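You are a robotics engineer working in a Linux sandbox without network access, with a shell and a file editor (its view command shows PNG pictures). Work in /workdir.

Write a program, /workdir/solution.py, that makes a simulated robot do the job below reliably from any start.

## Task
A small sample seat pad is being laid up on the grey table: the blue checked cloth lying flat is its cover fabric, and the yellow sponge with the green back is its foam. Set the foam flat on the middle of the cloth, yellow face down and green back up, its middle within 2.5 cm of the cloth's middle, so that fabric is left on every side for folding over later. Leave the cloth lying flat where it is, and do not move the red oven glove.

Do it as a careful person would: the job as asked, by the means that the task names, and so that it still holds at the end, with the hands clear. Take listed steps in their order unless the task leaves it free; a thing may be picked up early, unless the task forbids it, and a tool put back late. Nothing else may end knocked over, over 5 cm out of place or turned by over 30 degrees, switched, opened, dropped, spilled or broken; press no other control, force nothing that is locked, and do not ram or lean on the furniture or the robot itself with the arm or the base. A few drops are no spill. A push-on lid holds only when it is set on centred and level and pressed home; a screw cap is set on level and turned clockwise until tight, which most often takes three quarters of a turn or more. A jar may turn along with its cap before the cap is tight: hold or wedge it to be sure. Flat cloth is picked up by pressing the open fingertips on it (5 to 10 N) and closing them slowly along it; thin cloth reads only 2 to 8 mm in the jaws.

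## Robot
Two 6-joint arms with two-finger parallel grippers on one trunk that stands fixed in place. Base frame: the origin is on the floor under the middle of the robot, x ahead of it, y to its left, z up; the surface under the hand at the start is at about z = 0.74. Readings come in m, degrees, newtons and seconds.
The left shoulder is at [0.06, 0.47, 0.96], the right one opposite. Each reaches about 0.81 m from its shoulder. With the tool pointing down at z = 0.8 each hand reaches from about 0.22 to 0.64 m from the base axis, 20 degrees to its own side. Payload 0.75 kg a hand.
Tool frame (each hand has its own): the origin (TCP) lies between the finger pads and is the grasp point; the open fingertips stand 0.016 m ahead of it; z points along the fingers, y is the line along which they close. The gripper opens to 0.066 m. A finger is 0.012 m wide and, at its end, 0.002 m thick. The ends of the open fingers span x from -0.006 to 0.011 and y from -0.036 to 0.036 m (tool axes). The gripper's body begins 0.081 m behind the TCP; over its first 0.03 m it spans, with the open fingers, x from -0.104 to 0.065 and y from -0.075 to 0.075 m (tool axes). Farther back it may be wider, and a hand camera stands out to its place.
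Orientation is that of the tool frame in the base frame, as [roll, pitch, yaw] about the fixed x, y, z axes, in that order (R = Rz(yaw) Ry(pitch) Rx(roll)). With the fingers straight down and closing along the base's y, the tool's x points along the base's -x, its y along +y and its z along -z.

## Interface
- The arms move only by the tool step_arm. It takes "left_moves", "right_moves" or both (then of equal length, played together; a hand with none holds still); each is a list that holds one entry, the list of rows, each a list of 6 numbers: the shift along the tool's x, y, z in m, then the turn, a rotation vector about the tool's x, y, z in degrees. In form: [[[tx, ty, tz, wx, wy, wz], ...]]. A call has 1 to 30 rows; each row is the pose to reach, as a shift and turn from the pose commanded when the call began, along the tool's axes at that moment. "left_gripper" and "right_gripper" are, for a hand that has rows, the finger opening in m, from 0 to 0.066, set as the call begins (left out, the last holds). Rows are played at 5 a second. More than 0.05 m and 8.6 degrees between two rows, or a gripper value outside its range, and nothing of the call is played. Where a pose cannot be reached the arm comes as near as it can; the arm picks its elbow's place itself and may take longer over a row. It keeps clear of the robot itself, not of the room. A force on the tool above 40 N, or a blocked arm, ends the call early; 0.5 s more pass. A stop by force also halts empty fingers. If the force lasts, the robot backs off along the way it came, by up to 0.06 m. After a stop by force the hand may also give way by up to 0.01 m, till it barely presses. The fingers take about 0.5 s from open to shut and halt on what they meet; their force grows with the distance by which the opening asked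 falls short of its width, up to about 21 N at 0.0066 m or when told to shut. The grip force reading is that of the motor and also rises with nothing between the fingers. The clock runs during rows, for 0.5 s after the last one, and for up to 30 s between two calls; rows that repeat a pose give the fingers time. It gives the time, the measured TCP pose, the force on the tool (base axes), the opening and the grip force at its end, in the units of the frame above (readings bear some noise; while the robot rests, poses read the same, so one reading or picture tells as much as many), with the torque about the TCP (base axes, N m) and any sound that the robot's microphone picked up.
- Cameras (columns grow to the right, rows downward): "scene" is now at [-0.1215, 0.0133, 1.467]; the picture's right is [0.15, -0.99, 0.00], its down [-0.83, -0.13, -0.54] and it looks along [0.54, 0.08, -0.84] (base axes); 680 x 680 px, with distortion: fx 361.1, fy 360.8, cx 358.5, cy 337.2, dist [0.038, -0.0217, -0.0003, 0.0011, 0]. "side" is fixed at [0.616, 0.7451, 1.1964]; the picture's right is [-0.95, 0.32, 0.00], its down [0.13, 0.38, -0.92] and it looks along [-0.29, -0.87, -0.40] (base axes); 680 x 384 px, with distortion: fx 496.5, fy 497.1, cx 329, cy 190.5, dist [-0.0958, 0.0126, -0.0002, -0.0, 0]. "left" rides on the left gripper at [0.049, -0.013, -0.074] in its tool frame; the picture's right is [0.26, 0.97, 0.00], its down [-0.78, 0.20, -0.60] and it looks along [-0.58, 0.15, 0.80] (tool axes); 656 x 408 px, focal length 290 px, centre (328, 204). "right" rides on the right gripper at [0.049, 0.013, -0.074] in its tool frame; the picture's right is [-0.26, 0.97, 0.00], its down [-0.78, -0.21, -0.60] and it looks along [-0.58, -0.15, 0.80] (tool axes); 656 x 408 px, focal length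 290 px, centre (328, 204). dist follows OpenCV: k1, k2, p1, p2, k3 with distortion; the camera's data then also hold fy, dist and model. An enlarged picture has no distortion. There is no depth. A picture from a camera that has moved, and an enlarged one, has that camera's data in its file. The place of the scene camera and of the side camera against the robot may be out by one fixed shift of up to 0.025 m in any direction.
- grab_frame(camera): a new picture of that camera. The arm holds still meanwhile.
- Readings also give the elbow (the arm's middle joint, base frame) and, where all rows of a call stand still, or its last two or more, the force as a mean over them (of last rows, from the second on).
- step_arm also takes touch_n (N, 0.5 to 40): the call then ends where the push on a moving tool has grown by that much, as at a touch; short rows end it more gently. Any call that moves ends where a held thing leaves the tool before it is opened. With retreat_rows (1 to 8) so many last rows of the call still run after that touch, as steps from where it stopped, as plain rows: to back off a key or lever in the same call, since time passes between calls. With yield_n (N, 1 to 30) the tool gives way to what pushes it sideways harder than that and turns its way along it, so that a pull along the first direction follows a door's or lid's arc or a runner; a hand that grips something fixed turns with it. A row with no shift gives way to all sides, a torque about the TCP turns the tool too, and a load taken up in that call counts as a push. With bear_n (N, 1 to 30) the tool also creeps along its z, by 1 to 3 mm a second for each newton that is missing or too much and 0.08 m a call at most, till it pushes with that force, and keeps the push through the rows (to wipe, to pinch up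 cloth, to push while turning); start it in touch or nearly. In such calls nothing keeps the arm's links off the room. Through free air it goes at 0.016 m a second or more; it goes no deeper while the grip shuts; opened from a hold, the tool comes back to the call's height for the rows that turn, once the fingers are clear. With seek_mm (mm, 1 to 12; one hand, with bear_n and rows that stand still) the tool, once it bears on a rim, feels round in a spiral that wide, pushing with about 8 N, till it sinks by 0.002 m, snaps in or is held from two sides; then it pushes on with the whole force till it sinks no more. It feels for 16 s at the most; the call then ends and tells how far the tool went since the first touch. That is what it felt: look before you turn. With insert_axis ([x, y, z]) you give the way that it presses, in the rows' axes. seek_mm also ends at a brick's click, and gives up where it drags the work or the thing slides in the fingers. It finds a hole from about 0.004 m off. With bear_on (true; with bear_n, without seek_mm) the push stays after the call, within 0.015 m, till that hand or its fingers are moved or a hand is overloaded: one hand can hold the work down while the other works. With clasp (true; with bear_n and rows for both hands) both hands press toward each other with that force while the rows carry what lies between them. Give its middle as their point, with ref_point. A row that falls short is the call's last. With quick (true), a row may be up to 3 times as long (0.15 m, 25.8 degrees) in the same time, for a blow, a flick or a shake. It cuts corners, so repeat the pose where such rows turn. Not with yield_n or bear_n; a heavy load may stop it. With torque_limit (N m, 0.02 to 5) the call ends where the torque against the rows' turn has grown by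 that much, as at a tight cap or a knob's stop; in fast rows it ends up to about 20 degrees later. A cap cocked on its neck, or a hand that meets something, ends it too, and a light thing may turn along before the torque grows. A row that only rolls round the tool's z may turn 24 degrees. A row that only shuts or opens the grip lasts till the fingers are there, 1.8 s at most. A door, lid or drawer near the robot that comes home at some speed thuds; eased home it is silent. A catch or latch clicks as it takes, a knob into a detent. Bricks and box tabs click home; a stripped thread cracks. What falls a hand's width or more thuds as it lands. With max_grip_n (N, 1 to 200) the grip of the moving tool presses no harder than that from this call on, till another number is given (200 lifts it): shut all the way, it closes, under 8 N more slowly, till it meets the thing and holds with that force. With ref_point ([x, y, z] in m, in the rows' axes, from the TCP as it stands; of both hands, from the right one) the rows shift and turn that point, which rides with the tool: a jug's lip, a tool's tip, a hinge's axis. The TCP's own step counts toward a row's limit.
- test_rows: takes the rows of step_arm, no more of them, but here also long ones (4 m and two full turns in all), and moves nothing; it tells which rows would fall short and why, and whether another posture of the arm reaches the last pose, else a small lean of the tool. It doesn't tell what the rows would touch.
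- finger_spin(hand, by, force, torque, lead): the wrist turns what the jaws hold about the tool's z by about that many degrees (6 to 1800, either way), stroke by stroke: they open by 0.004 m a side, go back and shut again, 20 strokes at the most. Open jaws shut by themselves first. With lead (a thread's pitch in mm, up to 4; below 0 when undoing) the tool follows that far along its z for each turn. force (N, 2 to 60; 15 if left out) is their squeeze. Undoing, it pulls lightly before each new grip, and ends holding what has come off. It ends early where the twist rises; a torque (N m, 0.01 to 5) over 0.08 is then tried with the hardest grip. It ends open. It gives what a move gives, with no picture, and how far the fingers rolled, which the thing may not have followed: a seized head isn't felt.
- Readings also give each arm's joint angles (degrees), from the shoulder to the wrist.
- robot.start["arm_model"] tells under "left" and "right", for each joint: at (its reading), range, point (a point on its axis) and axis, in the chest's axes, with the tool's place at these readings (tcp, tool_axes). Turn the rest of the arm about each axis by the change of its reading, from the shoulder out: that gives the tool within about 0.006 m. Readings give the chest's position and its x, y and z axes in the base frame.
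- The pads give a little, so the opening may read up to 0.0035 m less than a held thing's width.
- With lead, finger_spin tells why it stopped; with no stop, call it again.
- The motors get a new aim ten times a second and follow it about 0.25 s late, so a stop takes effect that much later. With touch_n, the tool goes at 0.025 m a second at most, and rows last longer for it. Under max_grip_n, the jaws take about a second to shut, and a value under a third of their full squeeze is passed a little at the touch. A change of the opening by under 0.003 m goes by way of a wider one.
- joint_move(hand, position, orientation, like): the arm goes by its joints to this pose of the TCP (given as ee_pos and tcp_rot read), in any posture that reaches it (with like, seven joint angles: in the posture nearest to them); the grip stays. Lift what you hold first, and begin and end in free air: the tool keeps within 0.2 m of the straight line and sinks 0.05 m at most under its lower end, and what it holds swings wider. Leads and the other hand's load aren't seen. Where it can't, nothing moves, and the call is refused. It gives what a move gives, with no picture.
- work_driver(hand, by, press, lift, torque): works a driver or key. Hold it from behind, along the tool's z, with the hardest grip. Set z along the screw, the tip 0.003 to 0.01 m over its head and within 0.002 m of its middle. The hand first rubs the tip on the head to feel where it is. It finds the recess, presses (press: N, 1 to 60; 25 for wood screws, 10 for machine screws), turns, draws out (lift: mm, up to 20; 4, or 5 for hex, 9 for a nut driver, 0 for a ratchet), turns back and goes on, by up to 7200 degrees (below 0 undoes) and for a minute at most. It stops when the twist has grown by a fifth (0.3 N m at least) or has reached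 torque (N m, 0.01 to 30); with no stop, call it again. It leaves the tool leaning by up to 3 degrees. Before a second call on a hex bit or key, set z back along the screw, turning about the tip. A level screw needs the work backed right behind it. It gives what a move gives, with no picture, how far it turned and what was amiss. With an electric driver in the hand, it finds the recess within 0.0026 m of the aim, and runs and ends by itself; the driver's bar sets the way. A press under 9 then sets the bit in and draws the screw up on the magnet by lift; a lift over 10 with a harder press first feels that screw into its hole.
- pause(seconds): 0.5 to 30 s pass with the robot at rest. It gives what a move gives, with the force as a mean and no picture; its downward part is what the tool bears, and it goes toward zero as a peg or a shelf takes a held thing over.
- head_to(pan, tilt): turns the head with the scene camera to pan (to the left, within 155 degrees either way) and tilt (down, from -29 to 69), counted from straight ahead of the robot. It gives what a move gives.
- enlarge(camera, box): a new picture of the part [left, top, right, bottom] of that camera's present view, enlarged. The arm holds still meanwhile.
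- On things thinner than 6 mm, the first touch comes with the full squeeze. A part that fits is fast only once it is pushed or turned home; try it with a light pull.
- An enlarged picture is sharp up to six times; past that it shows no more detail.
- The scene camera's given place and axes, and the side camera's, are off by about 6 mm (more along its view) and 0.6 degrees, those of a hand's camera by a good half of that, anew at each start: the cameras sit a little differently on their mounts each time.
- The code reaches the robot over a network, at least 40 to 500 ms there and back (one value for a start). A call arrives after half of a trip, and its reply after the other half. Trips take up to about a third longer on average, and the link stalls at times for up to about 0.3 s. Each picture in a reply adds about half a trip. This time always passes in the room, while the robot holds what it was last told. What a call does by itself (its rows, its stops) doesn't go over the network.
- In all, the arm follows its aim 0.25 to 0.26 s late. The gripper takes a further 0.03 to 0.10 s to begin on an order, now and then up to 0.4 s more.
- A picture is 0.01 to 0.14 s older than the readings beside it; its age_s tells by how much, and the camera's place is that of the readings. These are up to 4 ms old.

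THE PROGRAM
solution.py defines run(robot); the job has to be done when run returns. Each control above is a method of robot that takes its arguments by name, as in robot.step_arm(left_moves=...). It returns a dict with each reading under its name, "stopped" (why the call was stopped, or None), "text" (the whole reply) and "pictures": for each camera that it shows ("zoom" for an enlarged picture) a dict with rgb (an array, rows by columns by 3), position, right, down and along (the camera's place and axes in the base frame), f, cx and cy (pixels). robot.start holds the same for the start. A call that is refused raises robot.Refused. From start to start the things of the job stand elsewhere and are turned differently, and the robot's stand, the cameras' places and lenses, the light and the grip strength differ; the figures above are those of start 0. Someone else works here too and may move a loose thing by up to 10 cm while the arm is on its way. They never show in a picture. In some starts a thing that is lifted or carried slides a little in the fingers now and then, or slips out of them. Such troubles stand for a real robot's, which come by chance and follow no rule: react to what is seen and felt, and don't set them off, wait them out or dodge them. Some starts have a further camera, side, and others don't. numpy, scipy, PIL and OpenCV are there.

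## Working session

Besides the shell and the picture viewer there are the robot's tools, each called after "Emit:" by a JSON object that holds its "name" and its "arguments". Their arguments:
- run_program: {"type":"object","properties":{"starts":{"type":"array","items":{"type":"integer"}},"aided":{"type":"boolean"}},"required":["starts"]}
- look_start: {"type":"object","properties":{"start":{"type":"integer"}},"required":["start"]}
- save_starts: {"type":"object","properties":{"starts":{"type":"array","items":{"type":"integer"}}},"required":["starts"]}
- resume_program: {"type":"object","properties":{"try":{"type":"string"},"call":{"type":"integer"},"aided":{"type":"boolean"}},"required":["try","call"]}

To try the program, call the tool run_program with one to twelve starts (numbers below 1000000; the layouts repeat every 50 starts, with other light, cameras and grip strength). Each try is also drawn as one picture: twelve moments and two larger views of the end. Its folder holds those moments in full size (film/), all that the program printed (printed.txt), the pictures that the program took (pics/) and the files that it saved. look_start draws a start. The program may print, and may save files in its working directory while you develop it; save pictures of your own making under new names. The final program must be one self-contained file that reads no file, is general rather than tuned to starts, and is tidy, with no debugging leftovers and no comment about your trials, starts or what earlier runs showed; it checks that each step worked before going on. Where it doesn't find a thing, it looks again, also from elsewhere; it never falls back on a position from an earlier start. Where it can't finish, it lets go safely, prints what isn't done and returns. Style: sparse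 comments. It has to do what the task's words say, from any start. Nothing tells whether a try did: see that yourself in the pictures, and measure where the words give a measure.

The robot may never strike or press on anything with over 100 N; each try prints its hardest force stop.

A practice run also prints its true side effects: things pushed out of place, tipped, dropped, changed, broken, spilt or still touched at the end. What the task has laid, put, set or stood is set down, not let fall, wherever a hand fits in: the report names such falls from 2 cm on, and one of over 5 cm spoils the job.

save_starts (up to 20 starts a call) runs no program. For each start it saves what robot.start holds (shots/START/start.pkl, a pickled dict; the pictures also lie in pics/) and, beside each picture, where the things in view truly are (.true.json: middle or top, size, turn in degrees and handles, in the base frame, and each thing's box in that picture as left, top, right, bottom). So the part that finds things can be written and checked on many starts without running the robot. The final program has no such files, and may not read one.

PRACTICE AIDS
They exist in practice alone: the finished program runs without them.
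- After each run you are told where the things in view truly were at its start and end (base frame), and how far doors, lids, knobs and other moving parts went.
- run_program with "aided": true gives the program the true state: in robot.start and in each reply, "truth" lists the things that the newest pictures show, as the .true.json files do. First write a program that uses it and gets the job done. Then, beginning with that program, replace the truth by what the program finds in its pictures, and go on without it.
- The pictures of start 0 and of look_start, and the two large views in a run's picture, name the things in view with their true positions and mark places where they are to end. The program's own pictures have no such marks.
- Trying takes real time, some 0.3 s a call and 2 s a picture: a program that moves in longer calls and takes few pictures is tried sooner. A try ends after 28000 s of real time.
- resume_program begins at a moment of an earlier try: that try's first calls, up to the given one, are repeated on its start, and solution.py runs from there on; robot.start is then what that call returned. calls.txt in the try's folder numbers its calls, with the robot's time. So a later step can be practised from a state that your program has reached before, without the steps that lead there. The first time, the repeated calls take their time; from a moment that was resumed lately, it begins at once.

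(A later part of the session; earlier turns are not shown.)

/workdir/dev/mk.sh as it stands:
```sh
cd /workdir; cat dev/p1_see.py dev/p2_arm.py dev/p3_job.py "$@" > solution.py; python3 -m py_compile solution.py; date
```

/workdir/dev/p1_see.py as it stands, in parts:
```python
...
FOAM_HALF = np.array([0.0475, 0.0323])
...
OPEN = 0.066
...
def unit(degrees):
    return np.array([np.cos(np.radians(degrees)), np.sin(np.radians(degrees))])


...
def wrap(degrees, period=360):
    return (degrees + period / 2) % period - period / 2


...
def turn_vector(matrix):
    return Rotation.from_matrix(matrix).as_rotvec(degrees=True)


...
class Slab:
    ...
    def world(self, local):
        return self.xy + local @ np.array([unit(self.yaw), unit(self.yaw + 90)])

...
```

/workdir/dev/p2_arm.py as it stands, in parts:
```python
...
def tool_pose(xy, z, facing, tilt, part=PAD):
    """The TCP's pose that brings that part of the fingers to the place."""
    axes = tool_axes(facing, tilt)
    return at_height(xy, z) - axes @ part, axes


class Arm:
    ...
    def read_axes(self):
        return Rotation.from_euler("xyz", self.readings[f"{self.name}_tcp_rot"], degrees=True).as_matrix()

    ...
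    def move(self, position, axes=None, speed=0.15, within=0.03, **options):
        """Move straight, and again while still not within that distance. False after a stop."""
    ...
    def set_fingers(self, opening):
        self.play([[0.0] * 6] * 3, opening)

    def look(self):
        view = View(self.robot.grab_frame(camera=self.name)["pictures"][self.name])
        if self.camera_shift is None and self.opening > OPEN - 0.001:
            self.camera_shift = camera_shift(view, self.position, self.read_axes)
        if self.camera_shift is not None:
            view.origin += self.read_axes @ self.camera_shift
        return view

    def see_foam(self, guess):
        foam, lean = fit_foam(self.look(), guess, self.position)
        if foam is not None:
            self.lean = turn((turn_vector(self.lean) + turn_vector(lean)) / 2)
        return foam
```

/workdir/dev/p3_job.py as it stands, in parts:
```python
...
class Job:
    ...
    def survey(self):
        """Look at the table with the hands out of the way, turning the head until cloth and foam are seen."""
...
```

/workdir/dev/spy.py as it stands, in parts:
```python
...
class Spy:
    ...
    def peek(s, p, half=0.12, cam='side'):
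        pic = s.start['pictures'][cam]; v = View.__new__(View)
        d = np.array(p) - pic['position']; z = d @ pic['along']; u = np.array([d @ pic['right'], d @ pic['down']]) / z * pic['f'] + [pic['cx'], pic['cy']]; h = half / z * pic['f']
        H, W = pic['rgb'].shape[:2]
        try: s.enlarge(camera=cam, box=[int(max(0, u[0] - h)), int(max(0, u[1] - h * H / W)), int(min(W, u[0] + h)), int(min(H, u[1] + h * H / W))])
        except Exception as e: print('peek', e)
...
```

View /workdir/dev/m.jpg

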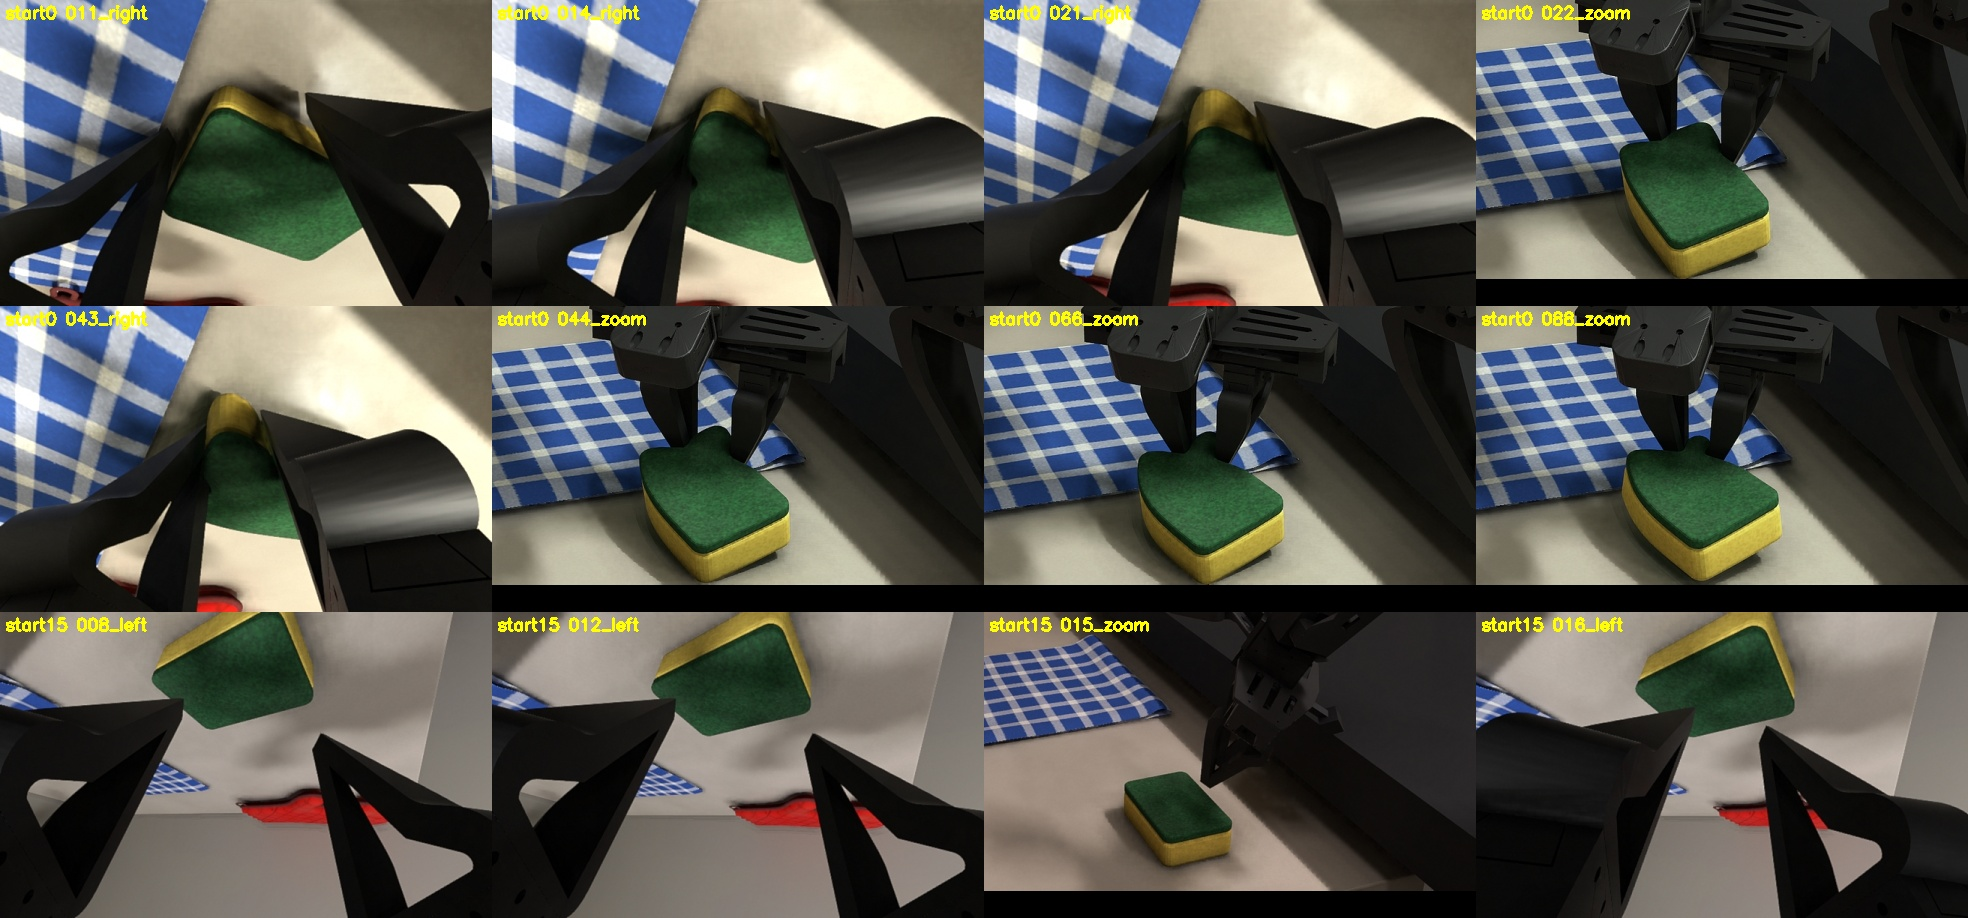

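```bash
cd /workdir && cat > dev/e8.py <<'EOF'


def run(robot):
    robot = Spy(robot)
    job = Job(robot)
    scene = job.survey()
    arm = job.arms[0 if scene.foam.xy[1] > 0.1 else 1]
    side = -1 if arm.name == 'right' else 1
    foam = replace(scene.foam, yaw=90 * side + wrap(scene.foam.yaw - 90, 180))
    for x, y, f, t in [(0.28, .26, 135, 30), (0.28, .26, 135, 20), (0.28, .26, 135, 10), (0.25, .26, 135, 0), (0.22, .1, 135, 0), (0.25, .1, 135, 30), (0.28, .1, 135, 30), (0.31, .1, 135, 30), (0.33, .1, 135, 45), (0.3, .1, 135, 45), (0.6, -.1, 135, 0), (0.25, .1, 90, 45), (0.3, .2, 180, 30)]:
        p, a = tool_pose([x, y * side], 0.758, f * side, t)
        r = robot.r.test_rows(**{arm.name + '_moves': [[np.r_[arm.read_axes.T @ (p - arm.position), turn_vector(arm.read_axes.T @ a)].tolist()]]})
        print('TEST', x, y, f, t, {k: v for k, v in r.items()})
    def S():
        t = robot.truth['sponge']; return f"{t['centre']} ex {(t['top_z']-t['centre'][2]-.016)*1000:.0f} w{arm.opening} g{job.readings[arm.name + '_gripper_force']}"
    def pose(d, h, dx=0):
        facing = foam.yaw + 45 * side
        return tool_pose(foam.world(FOAM_HALF * [1, side]) - d * unit(facing) + [dx, 0], foam.top + h, facing, tilt)
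    for d, close, tilt, h0 in ((0.019, 0.02, 0, -.016), (0.019, 0.02, 15, -.014), (0.019, 0.02, 30, -.014), (0.014, 0.02, 15, -.014), (0.019, 0.02, 0, -.010)):
        for h in (0.08, 0.035):
            arm.move(*pose(d, h), speed=0.15)
            foam = arm.see_foam(foam) or foam
        if not arm.move(*pose(d, h0), speed=0.04): print('RES stall', tilt); continue
        o = S()
        arm.set_fingers(close); o += ' | ' + S()
        arm.move(*pose(d, h0 + .04), speed=0.06) or arm.move(*pose(d, h0 + .04), speed=0.06); o += ' | ' + S()
        arm.move(*pose(d, h0 + .04, 0.04), speed=0.1); arm.move(*pose(d, h0 + .04), speed=0.1); arm.look(); o += ' | ' + S(); robot.peek(arm.position, .15)
        arm.move(*pose(d, h0), speed=0.05); arm.set_fingers(OPEN); o += ' | ' + S()
        print('RES', d, close, tilt, h0, o)
    print(' ' * 2600 + '.')
EOF
sh dev/mk.sh dev/spy.py dev/spy2.py dev/e8.py; head -50 dev/ov.txt | cut -c1-150
```

```text
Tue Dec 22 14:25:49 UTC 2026
0 ['scene', 'right', 'left', 'side'] [8.8, 57.1] [0.3503, 0.0486, 0.9798] [0.4311, -0.3395, 0.9691] [-0.0002, 0.0001, 0.96]
     {'name': 'sponge', 'centre': [0.299, 0.03, 0.756], 'corners': [[0.269, 0.075, 0.743], [0.269, -0.015, 0.743], [0.329, -0.015, 0.743], [0.329, 0.0
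     {'name': 'staff table', 'top': [0.43, -0.225, 0.74], 'size': [1.0, 0.56], 'yaw': 90.0}
     {'name': 'tea towel', 'centre': [0.37, -0.152, 0.743], 'corners': [[0.204, -0.034, 0.741], [0.206, -0.262, 0.742], [0.537, -0.266, 0.741], [0.532
     {'name': 'oven glove', 'centre': [0.568, 0.08, 0.754], 'size': [0.292, 0.18, 0.028], 'yaw': 90.0, 'tilt': 0, 'foot_top_z': [0.74, 0.768]}
1 ['scene', 'right', 'left', 'side'] [-15.5, 67.2] [0.3685, 0.197, 0.9643] [0.2838, -0.0581, 0.9598] [-0.0, -0.0001, 0.96]
     {'name': 'sponge', 'centre': [0.411, 0.243, 0.756], 'corners': [[0.381, 0.288, 0.743], [0.381, 0.198, 0.743], [0.441, 0.198, 0.743], [0.441, 0.28
     {'name': 'staff table', 'top': [0.43, -0.175, 0.74], 'size': [1.0, 0.56], 'yaw': 90.0}
     {'name': 'tea towel', 'centre': [0.37, -0.102, 0.743], 'corners': [[0.204, 0.016, 0.741], [0.206, -0.212, 0.742], [0.537, -0.216, 0.741], [0.532,
     {'name': 'oven glove', 'centre': [0.568, 0.125, 0.754], 'size': [0.292, 0.18, 0.028], 'yaw': 90.0, 'tilt': 0, 'foot_top_z': [0.74, 0.768]}
2 ['scene', 'right', 'left', 'side'] [-10.7, 64.4] [0.3336, 0.1196, 1.0241] [0.3822, -0.1695, 0.9725] [0.0001, -0.0001, 0.9598]
     {'name': 'sponge', 'centre': [0.298, 0.003, 0.756], 'corners': [[0.268, 0.048, 0.743], [0.268, -0.042, 0.743], [0.328, -0.042, 0.769], [0.328, 0.
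     {'name': 'staff table', 'top': [0.48, -0.125, 0.74], 'size': [1.0, 0.56], 'yaw': 90.0}
     {'name': 'tea towel', 'centre': [0.418, -0.051, 0.751], 'corners': [[0.259, 0.063, 0.773], [0.254, -0.155, 0.741], [0.585, -0.161, 0.741], [0.559
     {'name': 'oven glove', 'centre': [0.618, 0.064, 0.754], 'size': [0.292, 0.18, 0.028], 'yaw': 90.0, 'tilt': 0, 'foot_top_z': [0.74, 0.768]}
3 ['scene', 'right', 'left', 'side'] [-13.9, 64.9] [0.412, 0.4209, 0.9629] [0.2878, -0.0285, 0.9968] [-0.0001, -0.0, 0.9599]
     {'name': 'sponge', 'centre': [0.345, 0.314, 0.756], 'corners': [[0.315, 0.359, 0.743], [0.315, 0.269, 0.743], [0.375, 0.269, 0.743], [0.375, 0.35
     {'name': 'staff table', 'top': [0.43, -0.125, 0.74], 'size': [1.0, 0.56], 'yaw': 90.0}
     {'name': 'tea towel', 'centre': [0.37, -0.052, 0.743], 'corners': [[0.204, 0.066, 0.741], [0.206, -0.162, 0.742], [0.537, -0.166, 0.741], [0.532,
     {'name': 'oven glove', 'centre': [0.535, 0.229, 0.754], 'size': [0.292, 0.18, 0.028], 'yaw': 90.0, 'tilt': 0, 'foot_top_z': [0.74, 0.768]}
4 ['scene', 'right', 'left', 'side'] [-10.0, 50.3] [0.3411, 0.242, 0.9835] [0.2868, -0.0389, 0.9481] [0.0, 0.0, 0.9601]
     {'name': 'sponge', 'centre': [0.392, 0.197, 0.756], 'corners': [[0.362, 0.242, 0.743], [0.362, 0.152, 0.743], [0.422, 0.152, 0.743], [0.422, 0.24
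     {'name': 'staff table', 'top': [0.48, -0.125, 0.74], 'size': [1.0, 0.56], 'yaw': 90.0}
     {'name': 'tea towel', 'centre': [0.42, -0.052, 0.743], 'corners': [[0.254, 0.066, 0.741], [0.256, -0.162, 0.742], [0.587, -0.166, 0.741], [0.582,
     {'name': 'oven glove', 'centre': [0.618, 0.288, 0.754], 'size': [0.292, 0.18, 0.028], 'yaw': 90.0, 'tilt': 0, 'foot_top_z': [0.74, 0.768]}
5 ['scene', 'right', 'left', 'side'] [-14.1, 63.3] [0.3238, 0.1441, 1.0408] [0.3191, -0.154, 1.0403] [0.0, -0.0001, 0.96]
     {'name': 'sponge', 'centre': [0.297, 0.104, 0.756], 'corners': [[0.267, 0.149, 0.743], [0.267, 0.059, 0.743], [0.327, 0.059, 0.743], [0.327, 0.14
     {'name': 'staff table', 'top': [0.53, -0.175, 0.74], 'size': [1.0, 0.56], 'yaw': 90.0}
     {'name': 'tea towel', 'centre': [0.47, -0.102, 0.743], 'corners': [[0.304, 0.016, 0.741], [0.306, -0.212, 0.742], [0.637, -0.216, 0.741], [0.632,
     {'name': 'oven glove', 'centre': [0.514, 0.179, 0.754], 'size': [0.292, 0.18, 0.028], 'yaw': 90.0, 'tilt': 0, 'foot_top_z': [0.74, 0.768]}
6 ['scene', 'right', 'left', 'side'] [-18.4, 63.5] [0.4089, 0.0867, 0.9507] [0.3721, -0.2553, 1.0526] [0.0, -0.0001, 0.96]
     {'name': 'sponge', 'centre': [0.326, 0.012, 0.756], 'corners': [[0.296, 0.057, 0.743], [0.296, -0.033, 0.769], [0.356, -0.033, 0.768], [0.356, 0.
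     {'name': 'staff table', 'top': [0.43, -0.175, 0.74], 'size': [1.0, 0.56], 'yaw': 90.0}
     {'name': 'oven glove', 'centre': [0.568, 0.126, 0.754], 'size': [0.292, 0.18, 0.028], 'yaw': 90.0, 'tilt': 0, 'foot_top_z': [0.74, 0.768]}
     {'name': 'tea towel', 'centre': [0.37, -0.099, 0.748], 'corners': [[0.219, 0.022, 0.741], [0.205, -0.206, 0.741], [0.536, -0.211, 0.741], [0.526,
7 ['scene', 'right', 'left', 'side'] [-19.5, 68.8] [0.4028, 0.1113, 0.9533] [0.3642, -0.2058, 1.0327] [-0.0002, 0.0001, 0.96]
     {'name': 'sponge', 'centre': [0.313, 0.003, 0.756], 'corners': [[0.283, 0.048, 0.743], [0.283, -0.042, 0.743], [0.343, -0.042, 0.768], [0.343, 0.
     {'name': 'staff table', 'top': [0.48, -0.175, 0.74], 'size': [1.0, 0.56], 'yaw': 90.0}
     {'name': 'tea towel', 'centre': [0.418, -0.1, 0.748], 'corners': [[0.261, 0.015, 0.773], [0.254, -0.207, 0.741], [0.584, -0.212, 0.741], [0.579, 
     {'name': 'oven glove', 'centre': [0.618, 0.097, 0.754], 'size': [0.292, 0.18, 0.028], 'yaw': 90.0, 'tilt': 0, 'foot_top_z': [0.74, 0.768]}
8 ['scene', 'right', 'left', 'side'] [-18.6, 61.5] [0.3326, 0.1213, 1.025] [0.3296, -0.1297, 1.0287] [-0.0, -0.0, 0.9601]
     {'name': 'sponge', 'centre': [0.435, 0.046, 0.761], 'corners': [[0.405, 0.091, 0.753], [0.407, 0.0, 0.768], [0.465, 0.0, 0.768], [0.465, 0.092, 0
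     {'name': 'staff table', 'top': [0.48, -0.175, 0.74], 'size': [1.0, 0.56], 'yaw': 90.0}
     {'name': 'tea towel', 'centre': [0.42, -0.094, 0.747], 'corners': [[0.261, 0.026, 0.741], [0.254, -0.202, 0.743], [0.585, -0.211, 0.741], [0.571,
     {'name': 'oven glove', 'centre': [0.618, 0.135, 0.754], 'size': [0.292, 0.18, 0.028], 'yaw': 90.0, 'tilt': 0, 'foot_top_z': [0.74, 0.768]}
9 ['scene', 'right', 'left', 'side'] [-4.3, 52.6] [0.3727, 0.1902, 0.992] [0.3377, -0.1045, 1.018] [-0.0, -0.0, 0.9601]
     {'name': 'sponge', 'centre': [0.32, 0.162, 0.756], 'corners': [[0.29, 0.207, 0.743], [0.29, 0.117, 0.743], [0.35, 0.117, 0.743], [0.35, 0.207, 0.
     {'name': 'staff table', 'top': [0.48, -0.225, 0.74], 'size': [1.0, 0.56], 'yaw': 90.0}
     {'name': 'tea towel', 'centre': [0.42, -0.152, 0.743], 'corners': [[0.254, -0.034, 0.741], [0.256, -0.262, 0.742], [0.587, -0.266, 0.741], [0.582
     {'name': 'oven glove', 'centre': [0.674, 0.129, 0.754], 'size': [0.292, 0.18, 0.028], 'yaw': 90.0, 'tilt': 0, 'foot_top_z': [0.74, 0.768]}
```

Emit:
{"name": "run_program", "arguments": {"starts": [1,4,0], "aided": true}}

```text
start 1: the program ran to its end; ended at 112 s after 92 calls; force stops 0; side effects: none; picture: runs/012_start1/film.png
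truly, at the start (base frame, m): sponge middle [0.411, 0.243, 0.756]; staff table top [0.43, -0.175, 0.74], turned 90.0 degrees; tea towel middle [0.37, -0.102, 0.743], its own corners [[0.537, -0.216, 0.741], [0.535, -0.211, 0.743], [0.529, -0.212, 0.744], [0.524, -0.212, 0.746]], 26% lying open; oven glove middle [0.568, 0.125, 0.754], turned 90.0 degrees
truly, at the end (base frame, m): sponge middle [0.42, 0.241, 0.756]; staff table top [0.43, -0.175, 0.74], turned 90.0 degrees; oven glove middle [0.568, 0.125, 0.754], turned 90.0 degrees; tea towel middle [0.37, -0.102, 0.743], its own corners [[0.537, -0.216, 0.741], [0.535, -0.211, 0.743], [0.529, -0.212, 0.744], [0.524, -0.212, 0.746]], 26% lying open
                                                                                                                                                                                                                                                                                                                                                                                                                                                                                                                                                                                                                                                                                                                                                                                                                                                                                                                                                                                                                                                                                                                                                                                                                                                                                                                                                                                                                                                                                                                                                                                                                                                                                                                                           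                                                                                                                                                                                                                                                                                                                                                                                                                                                                                                                                                                                                                                                                                                                                                                                                                                                       .

start 4: the program ran to its end; ended at 85 s after 91 calls; force stops 0; side effects: none; picture: runs/012_start4/film.png
truly, at the start (base frame, m): sponge middle [0.392, 0.197, 0.756]; staff table top [0.48, -0.125, 0.74], turned 90.0 degrees; tea towel middle [0.42, -0.052, 0.743], its own corners [[0.587, -0.166, 0.741], [0.585, -0.161, 0.743], [0.578, -0.162, 0.744], [0.574, -0.162, 0.746]], 26% lying open; oven glove middle [0.618, 0.288, 0.754], turned 90.0 degrees
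truly, at the end (base frame, m): sponge middle [0.389, 0.181, 0.756]; staff table top [0.48, -0.125, 0.74], turned 90.0 degrees; oven glove middle [0.618, 0.288, 0.754], turned 90.0 degrees; tea towel middle [0.42, -0.052, 0.743], its own corners [[0.587, -0.166, 0.741], [0.585, -0.161, 0.743], [0.578, -0.162, 0.744], [0.574, -0.162, 0.746]], 26% lying open
                                                                                                                                                                                                                                                                                                                                                                                                                                                                                                                                                                                                                                                                                                                                                                                                                                                                                                                                                                                                                                                                                                                                                                                                                                                                                                                                                                                                                                                                                                                                                                                                                                                                                                                                                                                                                                                                                                                                                                                                                                                                                                                      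                                                                                                                                                                                                                                                                                                                                                                                                                                                                            .

start 0: the program ran to its end; ended at 106 s after 91 calls; force stops 0; side effects: none; picture: runs/012_start0/film.png
truly, at the start (base frame, m): sponge middle [0.299, 0.03, 0.756]; staff table top [0.43, -0.225, 0.74], turned 90.0 degrees; tea towel middle [0.37, -0.152, 0.743], its own corners [[0.537, -0.266, 0.741], [0.535, -0.261, 0.743], [0.528, -0.262, 0.744], [0.524, -0.262, 0.746]], 26% lying open; oven glove middle [0.568, 0.08, 0.754], turned 90.0 degrees
truly, at the end (base frame, m): sponge middle [0.304, 0.045, 0.756]; staff table top [0.43, -0.225, 0.74], turned 90.0 degrees; tea towel middle [0.37, -0.152, 0.743], its own corners [[0.537, -0.266, 0.741], [0.535, -0.261, 0.743], [0.528, -0.262, 0.744], [0.524, -0.262, 0.746]], 26% lying open; oven glove middle [0.568, 0.08, 0.754], turned 90.0 degrees
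                                                                                                                                                                                                                                                                                                                                                                                                                                                                                                                                                                                                                                                                                                                                                                                                                                                                                                                                                                                                                                                                                                                                                                                                                                                                                                                                                                                                                                                                                                                                                                                                                                                                                                                                                                                                                                                                                                                                                                                                                                                                                                                                                                                                                                                                                                                                                                                                                                                                                                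                                                                                                  .
```

```bash
cd /workdir; grep TEST runs/012_start1/printed.txt | cut -c1-420; for d in runs/012_*; do echo $d; grep 'RES\|PLAN' $d/printed.txt | sed 's/, /,/g'; grep -c 'left the tool' $d/printed.txt; done
```

```text
TEST 0.28 0.26 135 30 {'stopped': None, 'text': "left hand would fall short: row 1 (row 1: the arm can't take that pose from this posture; short by 0.047 m and 7.0 degrees; another posture of the arm reaches the last pose)", 'left hand would fall short': "row 1 (row 1: the arm can't take that pose from this posture; short by 0.047 m and 7.0 degrees; another posture of the arm reaches the last pose)", 'truth': [{'name
TEST 0.28 0.26 135 20 {'stopped': None, 'text': 'every row is in reach', 'every row is in reach': '', 'truth': [{'name': 'sponge', 'centre': [0.411, 0.243, 0.756], 'corners': [[0.381, 0.288, 0.743], [0.381, 0.198, 0.743], [0.441, 0.198, 0.743], [0.441, 0.288, 0.769]], 'top_z': 0.772}, {'name': 'staff table', 'top': [0.43, -0.175, 0.74], 'size': [1.0, 0.56], 'yaw': 90.0}, {'name': 'tea towel', 'centre': [0.37, -0.102,
TEST 0.28 0.26 135 10 {'stopped': None, 'text': 'every row is in reach', 'every row is in reach': '', 'truth': [{'name': 'sponge', 'centre': [0.411, 0.243, 0.756], 'corners': [[0.381, 0.288, 0.743], [0.381, 0.198, 0.743], [0.441, 0.198, 0.743], [0.441, 0.288, 0.769]], 'top_z': 0.772}, {'name': 'staff table', 'top': [0.43, -0.175, 0.74], 'size': [1.0, 0.56], 'yaw': 90.0}, {'name': 'tea towel', 'centre': [0.37, -0.102,
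TEST 0.25 0.26 135 0 {'stopped': None, 'text': 'every row is in reach', 'every row is in reach': '', 'truth': [{'name': 'sponge', 'centre': [0.411, 0.243, 0.756], 'corners': [[0.381, 0.288, 0.743], [0.381, 0.198, 0.743], [0.441, 0.198, 0.743], [0.441, 0.288, 0.769]], 'top_z': 0.772}, {'name': 'staff table', 'top': [0.43, -0.175, 0.74], 'size': [1.0, 0.56], 'yaw': 90.0}, {'name': 'tea towel', 'centre': [0.37, -0.102, 
TEST 0.22 0.1 135 0 {'stopped': None, 'text': "left hand would fall short: row 1 (row 1: the arm would meet the robot's body; short by 0.044 m and 3.0 degrees; no clear posture reaches the last pose from here; it does with the tool turned by [-21.0, 21.0, -1.0] degrees about the base axes)", 'left hand would fall short': "row 1 (row 1: the arm would meet the robot's body; short by 0.044 m and 3.0 degrees; no clear po
TEST 0.25 0.1 135 30 {'stopped': None, 'text': "left hand would fall short: row 1 (row 1: the arm would meet the robot's body; short by 0.03 m and 3.0 degrees; no clear posture reaches the last pose from here; it does with the tool turned by [-9.0, 9.0, -8.0] degrees about the base axes)", 'left hand would fall short': "row 1 (row 1: the arm would meet the robot's body; short by 0.03 m and 3.0 degrees; no clear postu
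TEST 0.28 0.1 135 30 {'stopped': None, 'text': 'every row is in reach', 'every row is in reach': '', 'truth': [{'name': 'sponge', 'centre': [0.411, 0.243, 0.756], 'corners': [[0.381, 0.288, 0.743], [0.381, 0.198, 0.743], [0.441, 0.198, 0.743], [0.441, 0.288, 0.769]], 'top_z': 0.772}, {'name': 'staff table', 'top': [0.43, -0.175, 0.74], 'size': [1.0, 0.56], 'yaw': 90.0}, {'name': 'tea towel', 'centre': [0.37, -0.102, 
TEST 0.31 0.1 135 30 {'stopped': None, 'text': 'every row is in reach', 'every row is in reach': '', 'truth': [{'name': 'sponge', 'centre': [0.411, 0.243, 0.756], 'corners': [[0.381, 0.288, 0.743], [0.381, 0.198, 0.743], [0.441, 0.198, 0.743], [0.441, 0.288, 0.769]], 'top_z': 0.772}, {'name': 'staff table', 'top': [0.43, -0.175, 0.74], 'size': [1.0, 0.56], 'yaw': 90.0}, {'name': 'tea towel', 'centre': [0.37, -0.102, 
TEST 0.33 0.1 135 45 {'stopped': None, 'text': 'every row is in reach', 'every row is in reach': '', 'truth': [{'name': 'sponge', 'centre': [0.411, 0.243, 0.756], 'corners': [[0.381, 0.288, 0.743], [0.381, 0.198, 0.743], [0.441, 0.198, 0.743], [0.441, 0.288, 0.769]], 'top_z': 0.772}, {'name': 'staff table', 'top': [0.43, -0.175, 0.74], 'size': [1.0, 0.56], 'yaw': 90.0}, {'name': 'tea towel', 'centre': [0.37, -0.102, 
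TEST 0.3 0.1 135 45 {'stopped': None, 'text': "left hand would fall short: row 1 (row 1: the arm can't take that pose from this posture; short by 0.103 m and 15.0 degrees; another posture of the arm reaches the last pose)", 'left hand would fall short': "row 1 (row 1: the arm can't take that pose from this posture; short by 0.103 m and 15.0 degrees; another posture of the arm reaches the last pose)", 'truth': [{'name
TEST 0.6 -0.1 135 0 {'stopped': None, 'text': 'left hand would fall short: row 1 (row 1: joint 2 at its end (1 is at the shoulder); short by 0.206 m and 8.0 degrees; no clear posture reaches the last pose from here)', 'left hand would fall short': 'row 1 (row 1: joint 2 at its end (1 is at the shoulder); short by 0.206 m and 8.0 degrees; no clear posture reaches the last pose from here)', 'truth': [{'name': 'sponge',
TEST 0.25 0.1 90 45 {'stopped': None, 'text': "left hand would fall short: row 1 (row 1: the arm would meet the robot's body; short by 0.016 m and 2.0 degrees; no clear posture reaches the last pose from here; it does with the tool turned by [0.0, 11.0, -11.0] degrees about the base axes)", 'left hand would fall short': "row 1 (row 1: the arm would meet the robot's body; short by 0.016 m and 2.0 degrees; no clear pos
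TEST 0.3 0.2 180 30 {'stopped': None, 'text': 'every row is in reach', 'every row is in reach': '', 'truth': [{'name': 'sponge', 'centre': [0.411, 0.243, 0.756], 'corners': [[0.381, 0.288, 0.743], [0.381, 0.198, 0.743], [0.441, 0.198, 0.743], [0.441, 0.288, 0.769]], 'top_z': 0.772}, {'name': 'staff table', 'top': [0.43, -0.175, 0.74], 'size': [1.0, 0.56], 'yaw': 90.0}, {'name': 'tea towel', 'centre': [0.37, -0.102, 0
runs/012_start0
RES 0.019 0.02 0 -0.016 [0.299,0.03,0.756] ex 0 w0.0661 g0.1 | [0.297,0.031,0.757] ex 1 w0.0218 g6.5 | [0.3,0.03,0.791] ex 5 w0.0213 g6.0 | [0.3,0.03,0.79] ex 5 w0.0213 g6.7 | [0.302,0.034,0.756] ex 0 w0.0661 g0.1
RES 0.019 0.02 15 -0.014 [0.302,0.034,0.756] ex 0 w0.0661 g0.0 | [0.301,0.033,0.756] ex 2 w0.0223 g6.6 | [0.298,0.034,0.794] ex 4 w0.0222 g6.8 | [0.301,0.031,0.791] ex 5 w0.0222 g6.5 | [0.3,0.034,0.756] ex 0 w0.066 g0.0
RES 0.019 0.02 30 -0.014 [0.3,0.034,0.756] ex 0 w0.066 g0.1 | [0.299,0.033,0.757] ex 2 w0.0225 g6.8 | [0.298,0.033,0.796] ex 2 w0.0225 g6.9 | [0.299,0.032,0.795] ex 2 w0.0225 g6.5 | [0.3,0.038,0.756] ex 0 w0.0657 g0.0
RES 0.014 0.02 15 -0.014 [0.3,0.038,0.756] ex 0 w0.0657 g0.1 | [0.301,0.038,0.756] ex 1 w0.0213 g3.6 | [0.301,0.041,0.794] ex 6 w0.0213 g3.5 | [0.301,0.038,0.792] ex 6 w0.0213 g3.1 | [0.302,0.041,0.756] ex 0 w0.0659 g0.0
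RES 0.019 0.02 0 -0.01 [0.302,0.041,0.756] ex 0 w0.0659 g0.1 | [0.302,0.039,0.756] ex 1 w0.0219 g6.4 | [0.302,0.041,0.794] ex 6 w0.0219 g6.0 | [0.303,0.039,0.791] ex 6 w0.0219 g5.9 | [0.304,0.045,0.756] ex 0 w0.066 g0.0
0
runs/012_start1
RES 0.019 0.02 0 -0.016 [0.411,0.243,0.756] ex 0 w0.0659 g0.1 | [0.413,0.245,0.757] ex 0 w0.0243 g3.8 | [0.41,0.244,0.793] ex 3 w0.0207 g6.3 | [0.413,0.244,0.794] ex 3 w0.0207 g5.5 | [0.413,0.242,0.756] ex 0 w0.066 g0.1
RES 0.019 0.02 15 -0.014 [0.413,0.242,0.756] ex 0 w0.066 g0.0 | [0.416,0.241,0.756] ex 1 w0.024 g2.9 | [0.416,0.24,0.79] ex 4 w0.0206 g3.3 | [0.419,0.239,0.797] ex 3 w0.0206 g3.0 | [0.418,0.239,0.756] ex 0 w0.0661 g0.0
RES 0.019 0.02 30 -0.014 [0.418,0.239,0.756] ex 0 w0.0661 g0.2 | [0.417,0.239,0.758] ex 3 w0.0242 g4.4 | [0.417,0.241,0.795] ex 6 w0.0198 g7.8 | [0.422,0.241,0.797] ex 7 w0.0215 g6.9 | [0.417,0.242,0.756] ex 0 w0.0659 g0.1
RES 0.014 0.02 15 -0.014 [0.417,0.242,0.756] ex 0 w0.0659 g0.1 | [0.419,0.242,0.756] ex 1 w0.0239 g2.3 | [0.418,0.242,0.793] ex 4 w0.0189 g3.4 | [0.419,0.241,0.796] ex 4 w0.0185 g3.3 | [0.42,0.241,0.756] ex 0 w0.066 g0.0
RES 0.019 0.02 0 -0.01 [0.42,0.241,0.756] ex 0 w0.066 g0.0 | [0.42,0.243,0.757] ex 0 w0.0206 g6.8 | [0.42,0.242,0.793] ex 5 w0.0206 g6.5 | [0.422,0.242,0.793] ex 4 w0.0206 g6.9 | [0.42,0.241,0.756] ex 0 w0.0663 g0.0
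5
runs/012_start4
RES 0.019 0.02 0 -0.016 [0.392,0.197,0.756] ex 0 w0.0659 g0.1 | [0.391,0.198,0.756] ex 2 w0.022 g7.3 | [0.394,0.196,0.793] ex 6 w0.0215 g6.6 | [0.393,0.197,0.791] ex 7 w0.0215 g6.8 | [0.394,0.193,0.756] ex 0 w0.0659 g0.0
RES 0.019 0.02 15 -0.014 [0.394,0.193,0.756] ex 0 w0.0659 g0.0 | [0.394,0.196,0.756] ex 2 w0.0217 g7.0 | [0.393,0.194,0.799] ex 4 w0.0216 g7.0 | [0.394,0.196,0.796] ex 4 w0.0216 g6.5 | [0.392,0.191,0.756] ex 0 w0.0659 g0.1
RES 0.019 0.02 30 -0.014 [0.392,0.191,0.756] ex 0 w0.0659 g0.1 | [0.392,0.193,0.757] ex 2 w0.0213 g6.5 | [0.39,0.192,0.795] ex 6 w0.0215 g6.4 | [0.393,0.193,0.797] ex 6 w0.0215 g6.4 | [0.389,0.19,0.756] ex 0 w0.0658 g0.0
RES 0.014 0.02 15 -0.014 [0.389,0.19,0.756] ex 0 w0.0658 g0.0 | [0.386,0.187,0.756] ex 1 w0.0208 g3.0 | [0.391,0.188,0.793] ex 4 w0.0213 g3.0 | [0.393,0.188,0.793] ex 4 w0.0213 g2.9 | [0.389,0.185,0.756] ex 0 w0.0659 g0.0
RES 0.019 0.02 0 -0.01 [0.389,0.185,0.756] ex 0 w0.0659 g0.0 | [0.387,0.186,0.757] ex 0 w0.022 g6.3 | [0.391,0.185,0.793] ex 5 w0.022 g6.0 | [0.39,0.187,0.791] ex 5 w0.022 g6.4 | [0.389,0.181,0.756] ex 0 w0.0661 g0.1
0
```

```bash
cd /workdir && cat dev/hard.py; python3 dev/hard.py 2 46 7 28 8 14 18 32 25; python3 - <<'EOF'
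import json
for s in (2,6,7,8,10,14,16,18,25,28,32,46,49):
    o=str(s)
    import re
    t=open('dev/ov.txt').read().split('\n'); i=[k for k,l in enumerate(t) if l.startswith(f'{s} ')][0]
    for l in t[i+1:i+5]:
        if l.startswith(' '):
            d=eval(l)
            if d['name']!='staff table': o+=f" {d['name'][:3]} {d['centre']}"
    print(o)
EOF
```

```text
import pickle,json,glob,sys,numpy as np,cv2
ss=[int(a) for a in sys.argv[1:]]
rows=[]
for s in ss:
    d=pickle.load(open(f'shots/{s}/start.pkl','rb'))
    r=[]
    for c in ['scene','side']:
        t=json.load(open(f'shots/{s}/pics/000_{c}.true.json'))
        b=[x for x in t['things'] if x['name']=='tea towel'][0]['box']
        cx,cy=(b[0]+b[2])/2,(b[1]+b[3])/2;w=max(b[2]-b[0],b[3]-b[1])*1.4
        k=400/w
        M=np.array([[k,0,200-k*cx],[0,k,200-k*cy]])
        r.append(cv2.warpAffine(d['pictures'][c]['rgb'][:,:,::-1],M,(400,400),flags=cv2.INTER_CUBIC))
    for c in ['left','right']:
        r.append(cv2.resize(d['pictures'][c]['rgb'][:,:,::-1],(600,400)))
    for c in d['pictures']:
        t=json.load(open(f'shots/{s}/pics/000_{c}.true.json'))
        print(s,c,[x['centre'] for x in t['things'] if x['name']=='sponge'],d['pictures'][c]['position'])
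    im=np.hstack(r);cv2.putText(im,str(s),(10,30),0,1,(0,255,255),2);rows.append(im)
cv2.imwrite('dev/hard.jpg',np.vstack(rows))
2 scene [[0.298, 0.003, 0.756]] [-0.1336 -0.0139  1.4567]
2 right [[0.298, 0.003, 0.756]] [ 0.3342 -0.156   1.0463]
2 left [[0.298, 0.003, 0.756]] [0.2857 0.1059 1.0987]
2 side [[0.298, 0.003, 0.756]] [0.6298 0.8386 1.268 ]
46 scene [[0.395, -0.017, 0.756]] [-0.1253 -0.0263  1.4663]
46 right [[0.395, -0.017, 0.756]] [ 0.3108 -0.2013  1.1071]
46 left [[0.395, -0.017, 0.756]] [0.2967 0.0654 1.0471]
46 side [[0.395, -0.017, 0.756]] [0.6436 0.7897 1.2224]
7 scene [[0.313, 0.003, 0.756]] [-0.1438 -0.0224  1.4514]
7 right [[0.313, 0.003, 0.756]] [ 0.3161 -0.1926  1.1063]
7 left [[0.313, 0.003, 0.756]] [0.3547 0.0979 1.0281]
7 side [[0.313, 0.003, 0.756]] [0.339  0.8112 1.2563]
28 scene [[0.446, 0.0, 0.756]] [-0.1343 -0.0224  1.4579]
28 right [[0.446, 0.0, 0.756]] [ 0.3197 -0.1853  1.1059]
28 left [[0.446, 0.0, 0.756]] [0.2845 0.1086 1.0761]
28 side [[0.446, 0.0, 0.756]] [0.5061 0.8428 1.0731]
8 scene [[0.435, 0.046, 0.761]] [-0.1316 -0.0253  1.4607]
8 right [[0.435, 0.046, 0.761]] [ 0.2817 -0.1159  1.1024]
8 left [[0.435, 0.046, 0.761]] [0.2847 0.108  1.0998]
8 side [[0.435, 0.046, 0.761]] [0.4389 0.8394 1.0734]
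14 scene [[0.314, 0.132, 0.76]] [-0.1107 -0.0123  1.4788]
14 right [[0.314, 0.132, 0.76]] [ 0.2313 -0.0627  1.0256]
14 left [[0.314, 0.132, 0.76]] [0.3857 0.3214 1.1076]
14 side [[0.314, 0.132, 0.76]] [-0.3586  0.5254  1.2767]
18 scene [] [-0.1389 -0.0199  1.4541]
18 right [] [ 0.3598 -0.401   1.0346]
18 left [] [0.3055 0.0035 1.0496]
18 side [] [0.3975 0.8222 1.2294]
32 scene [] [-0.1286 -0.0209  1.462 ]
32 right [] [ 0.3708 -0.2174  1.0761]
32 left [] [0.2994 0.0537 1.0528]
32 side [] [0.2355 0.8208 1.3093]
25 scene [] [-0.1404  0.0084  1.4514]
25 right [] [0.2388 0.047  0.9944]
25 left [] [0.2593 0.3787 1.0904]
25 side [] [-0.5166  0.533   1.2328]
2 spo [0.298, 0.003, 0.756] tea [0.418, -0.051, 0.751] ove [0.618, 0.064, 0.754]
6 spo [0.326, 0.012, 0.756] ove [0.568, 0.126, 0.754] tea [0.37, -0.099, 0.748]
7 spo [0.313, 0.003, 0.756] tea [0.418, -0.1, 0.748] ove [0.618, 0.097, 0.754]
8 spo [0.435, 0.046, 0.761] tea [0.42, -0.094, 0.747] ove [0.618, 0.135, 0.754]
10 spo [0.404, -0.01, 0.756] tea [0.371, -0.099, 0.749] ove [0.568, 0.059, 0.754]
14 spo [0.314, 0.132, 0.76] tea [0.466, 0.002, 0.748]
16 spo [0.361, 0.159, 0.758] tea [0.47, -0.001, 0.743] ove [0.668, 0.249, 0.754]
18 tea [0.416, -0.103, 0.753] ove [0.618, -0.003, 0.754]
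25 tea [0.332, 0.192, 0.752] ove [0.356, 0.448, 0.754]
28 spo [0.446, 0.0, 0.756] tea [0.421, -0.099, 0.749] ove [0.618, 0.057, 0.754]
32 tea [0.415, -0.052, 0.755] ove [0.618, 0.042, 0.754]
46 spo [0.395, -0.017, 0.756] tea [0.419, -0.099, 0.751] ove [0.618, 0.007, 0.754]
49 spo [0.332, -0.008, 0.758] tea [0.417, -0.148, 0.746] ove [0.56, 0.129, 0.754]
```

View /workdir/dev/hard.jpg

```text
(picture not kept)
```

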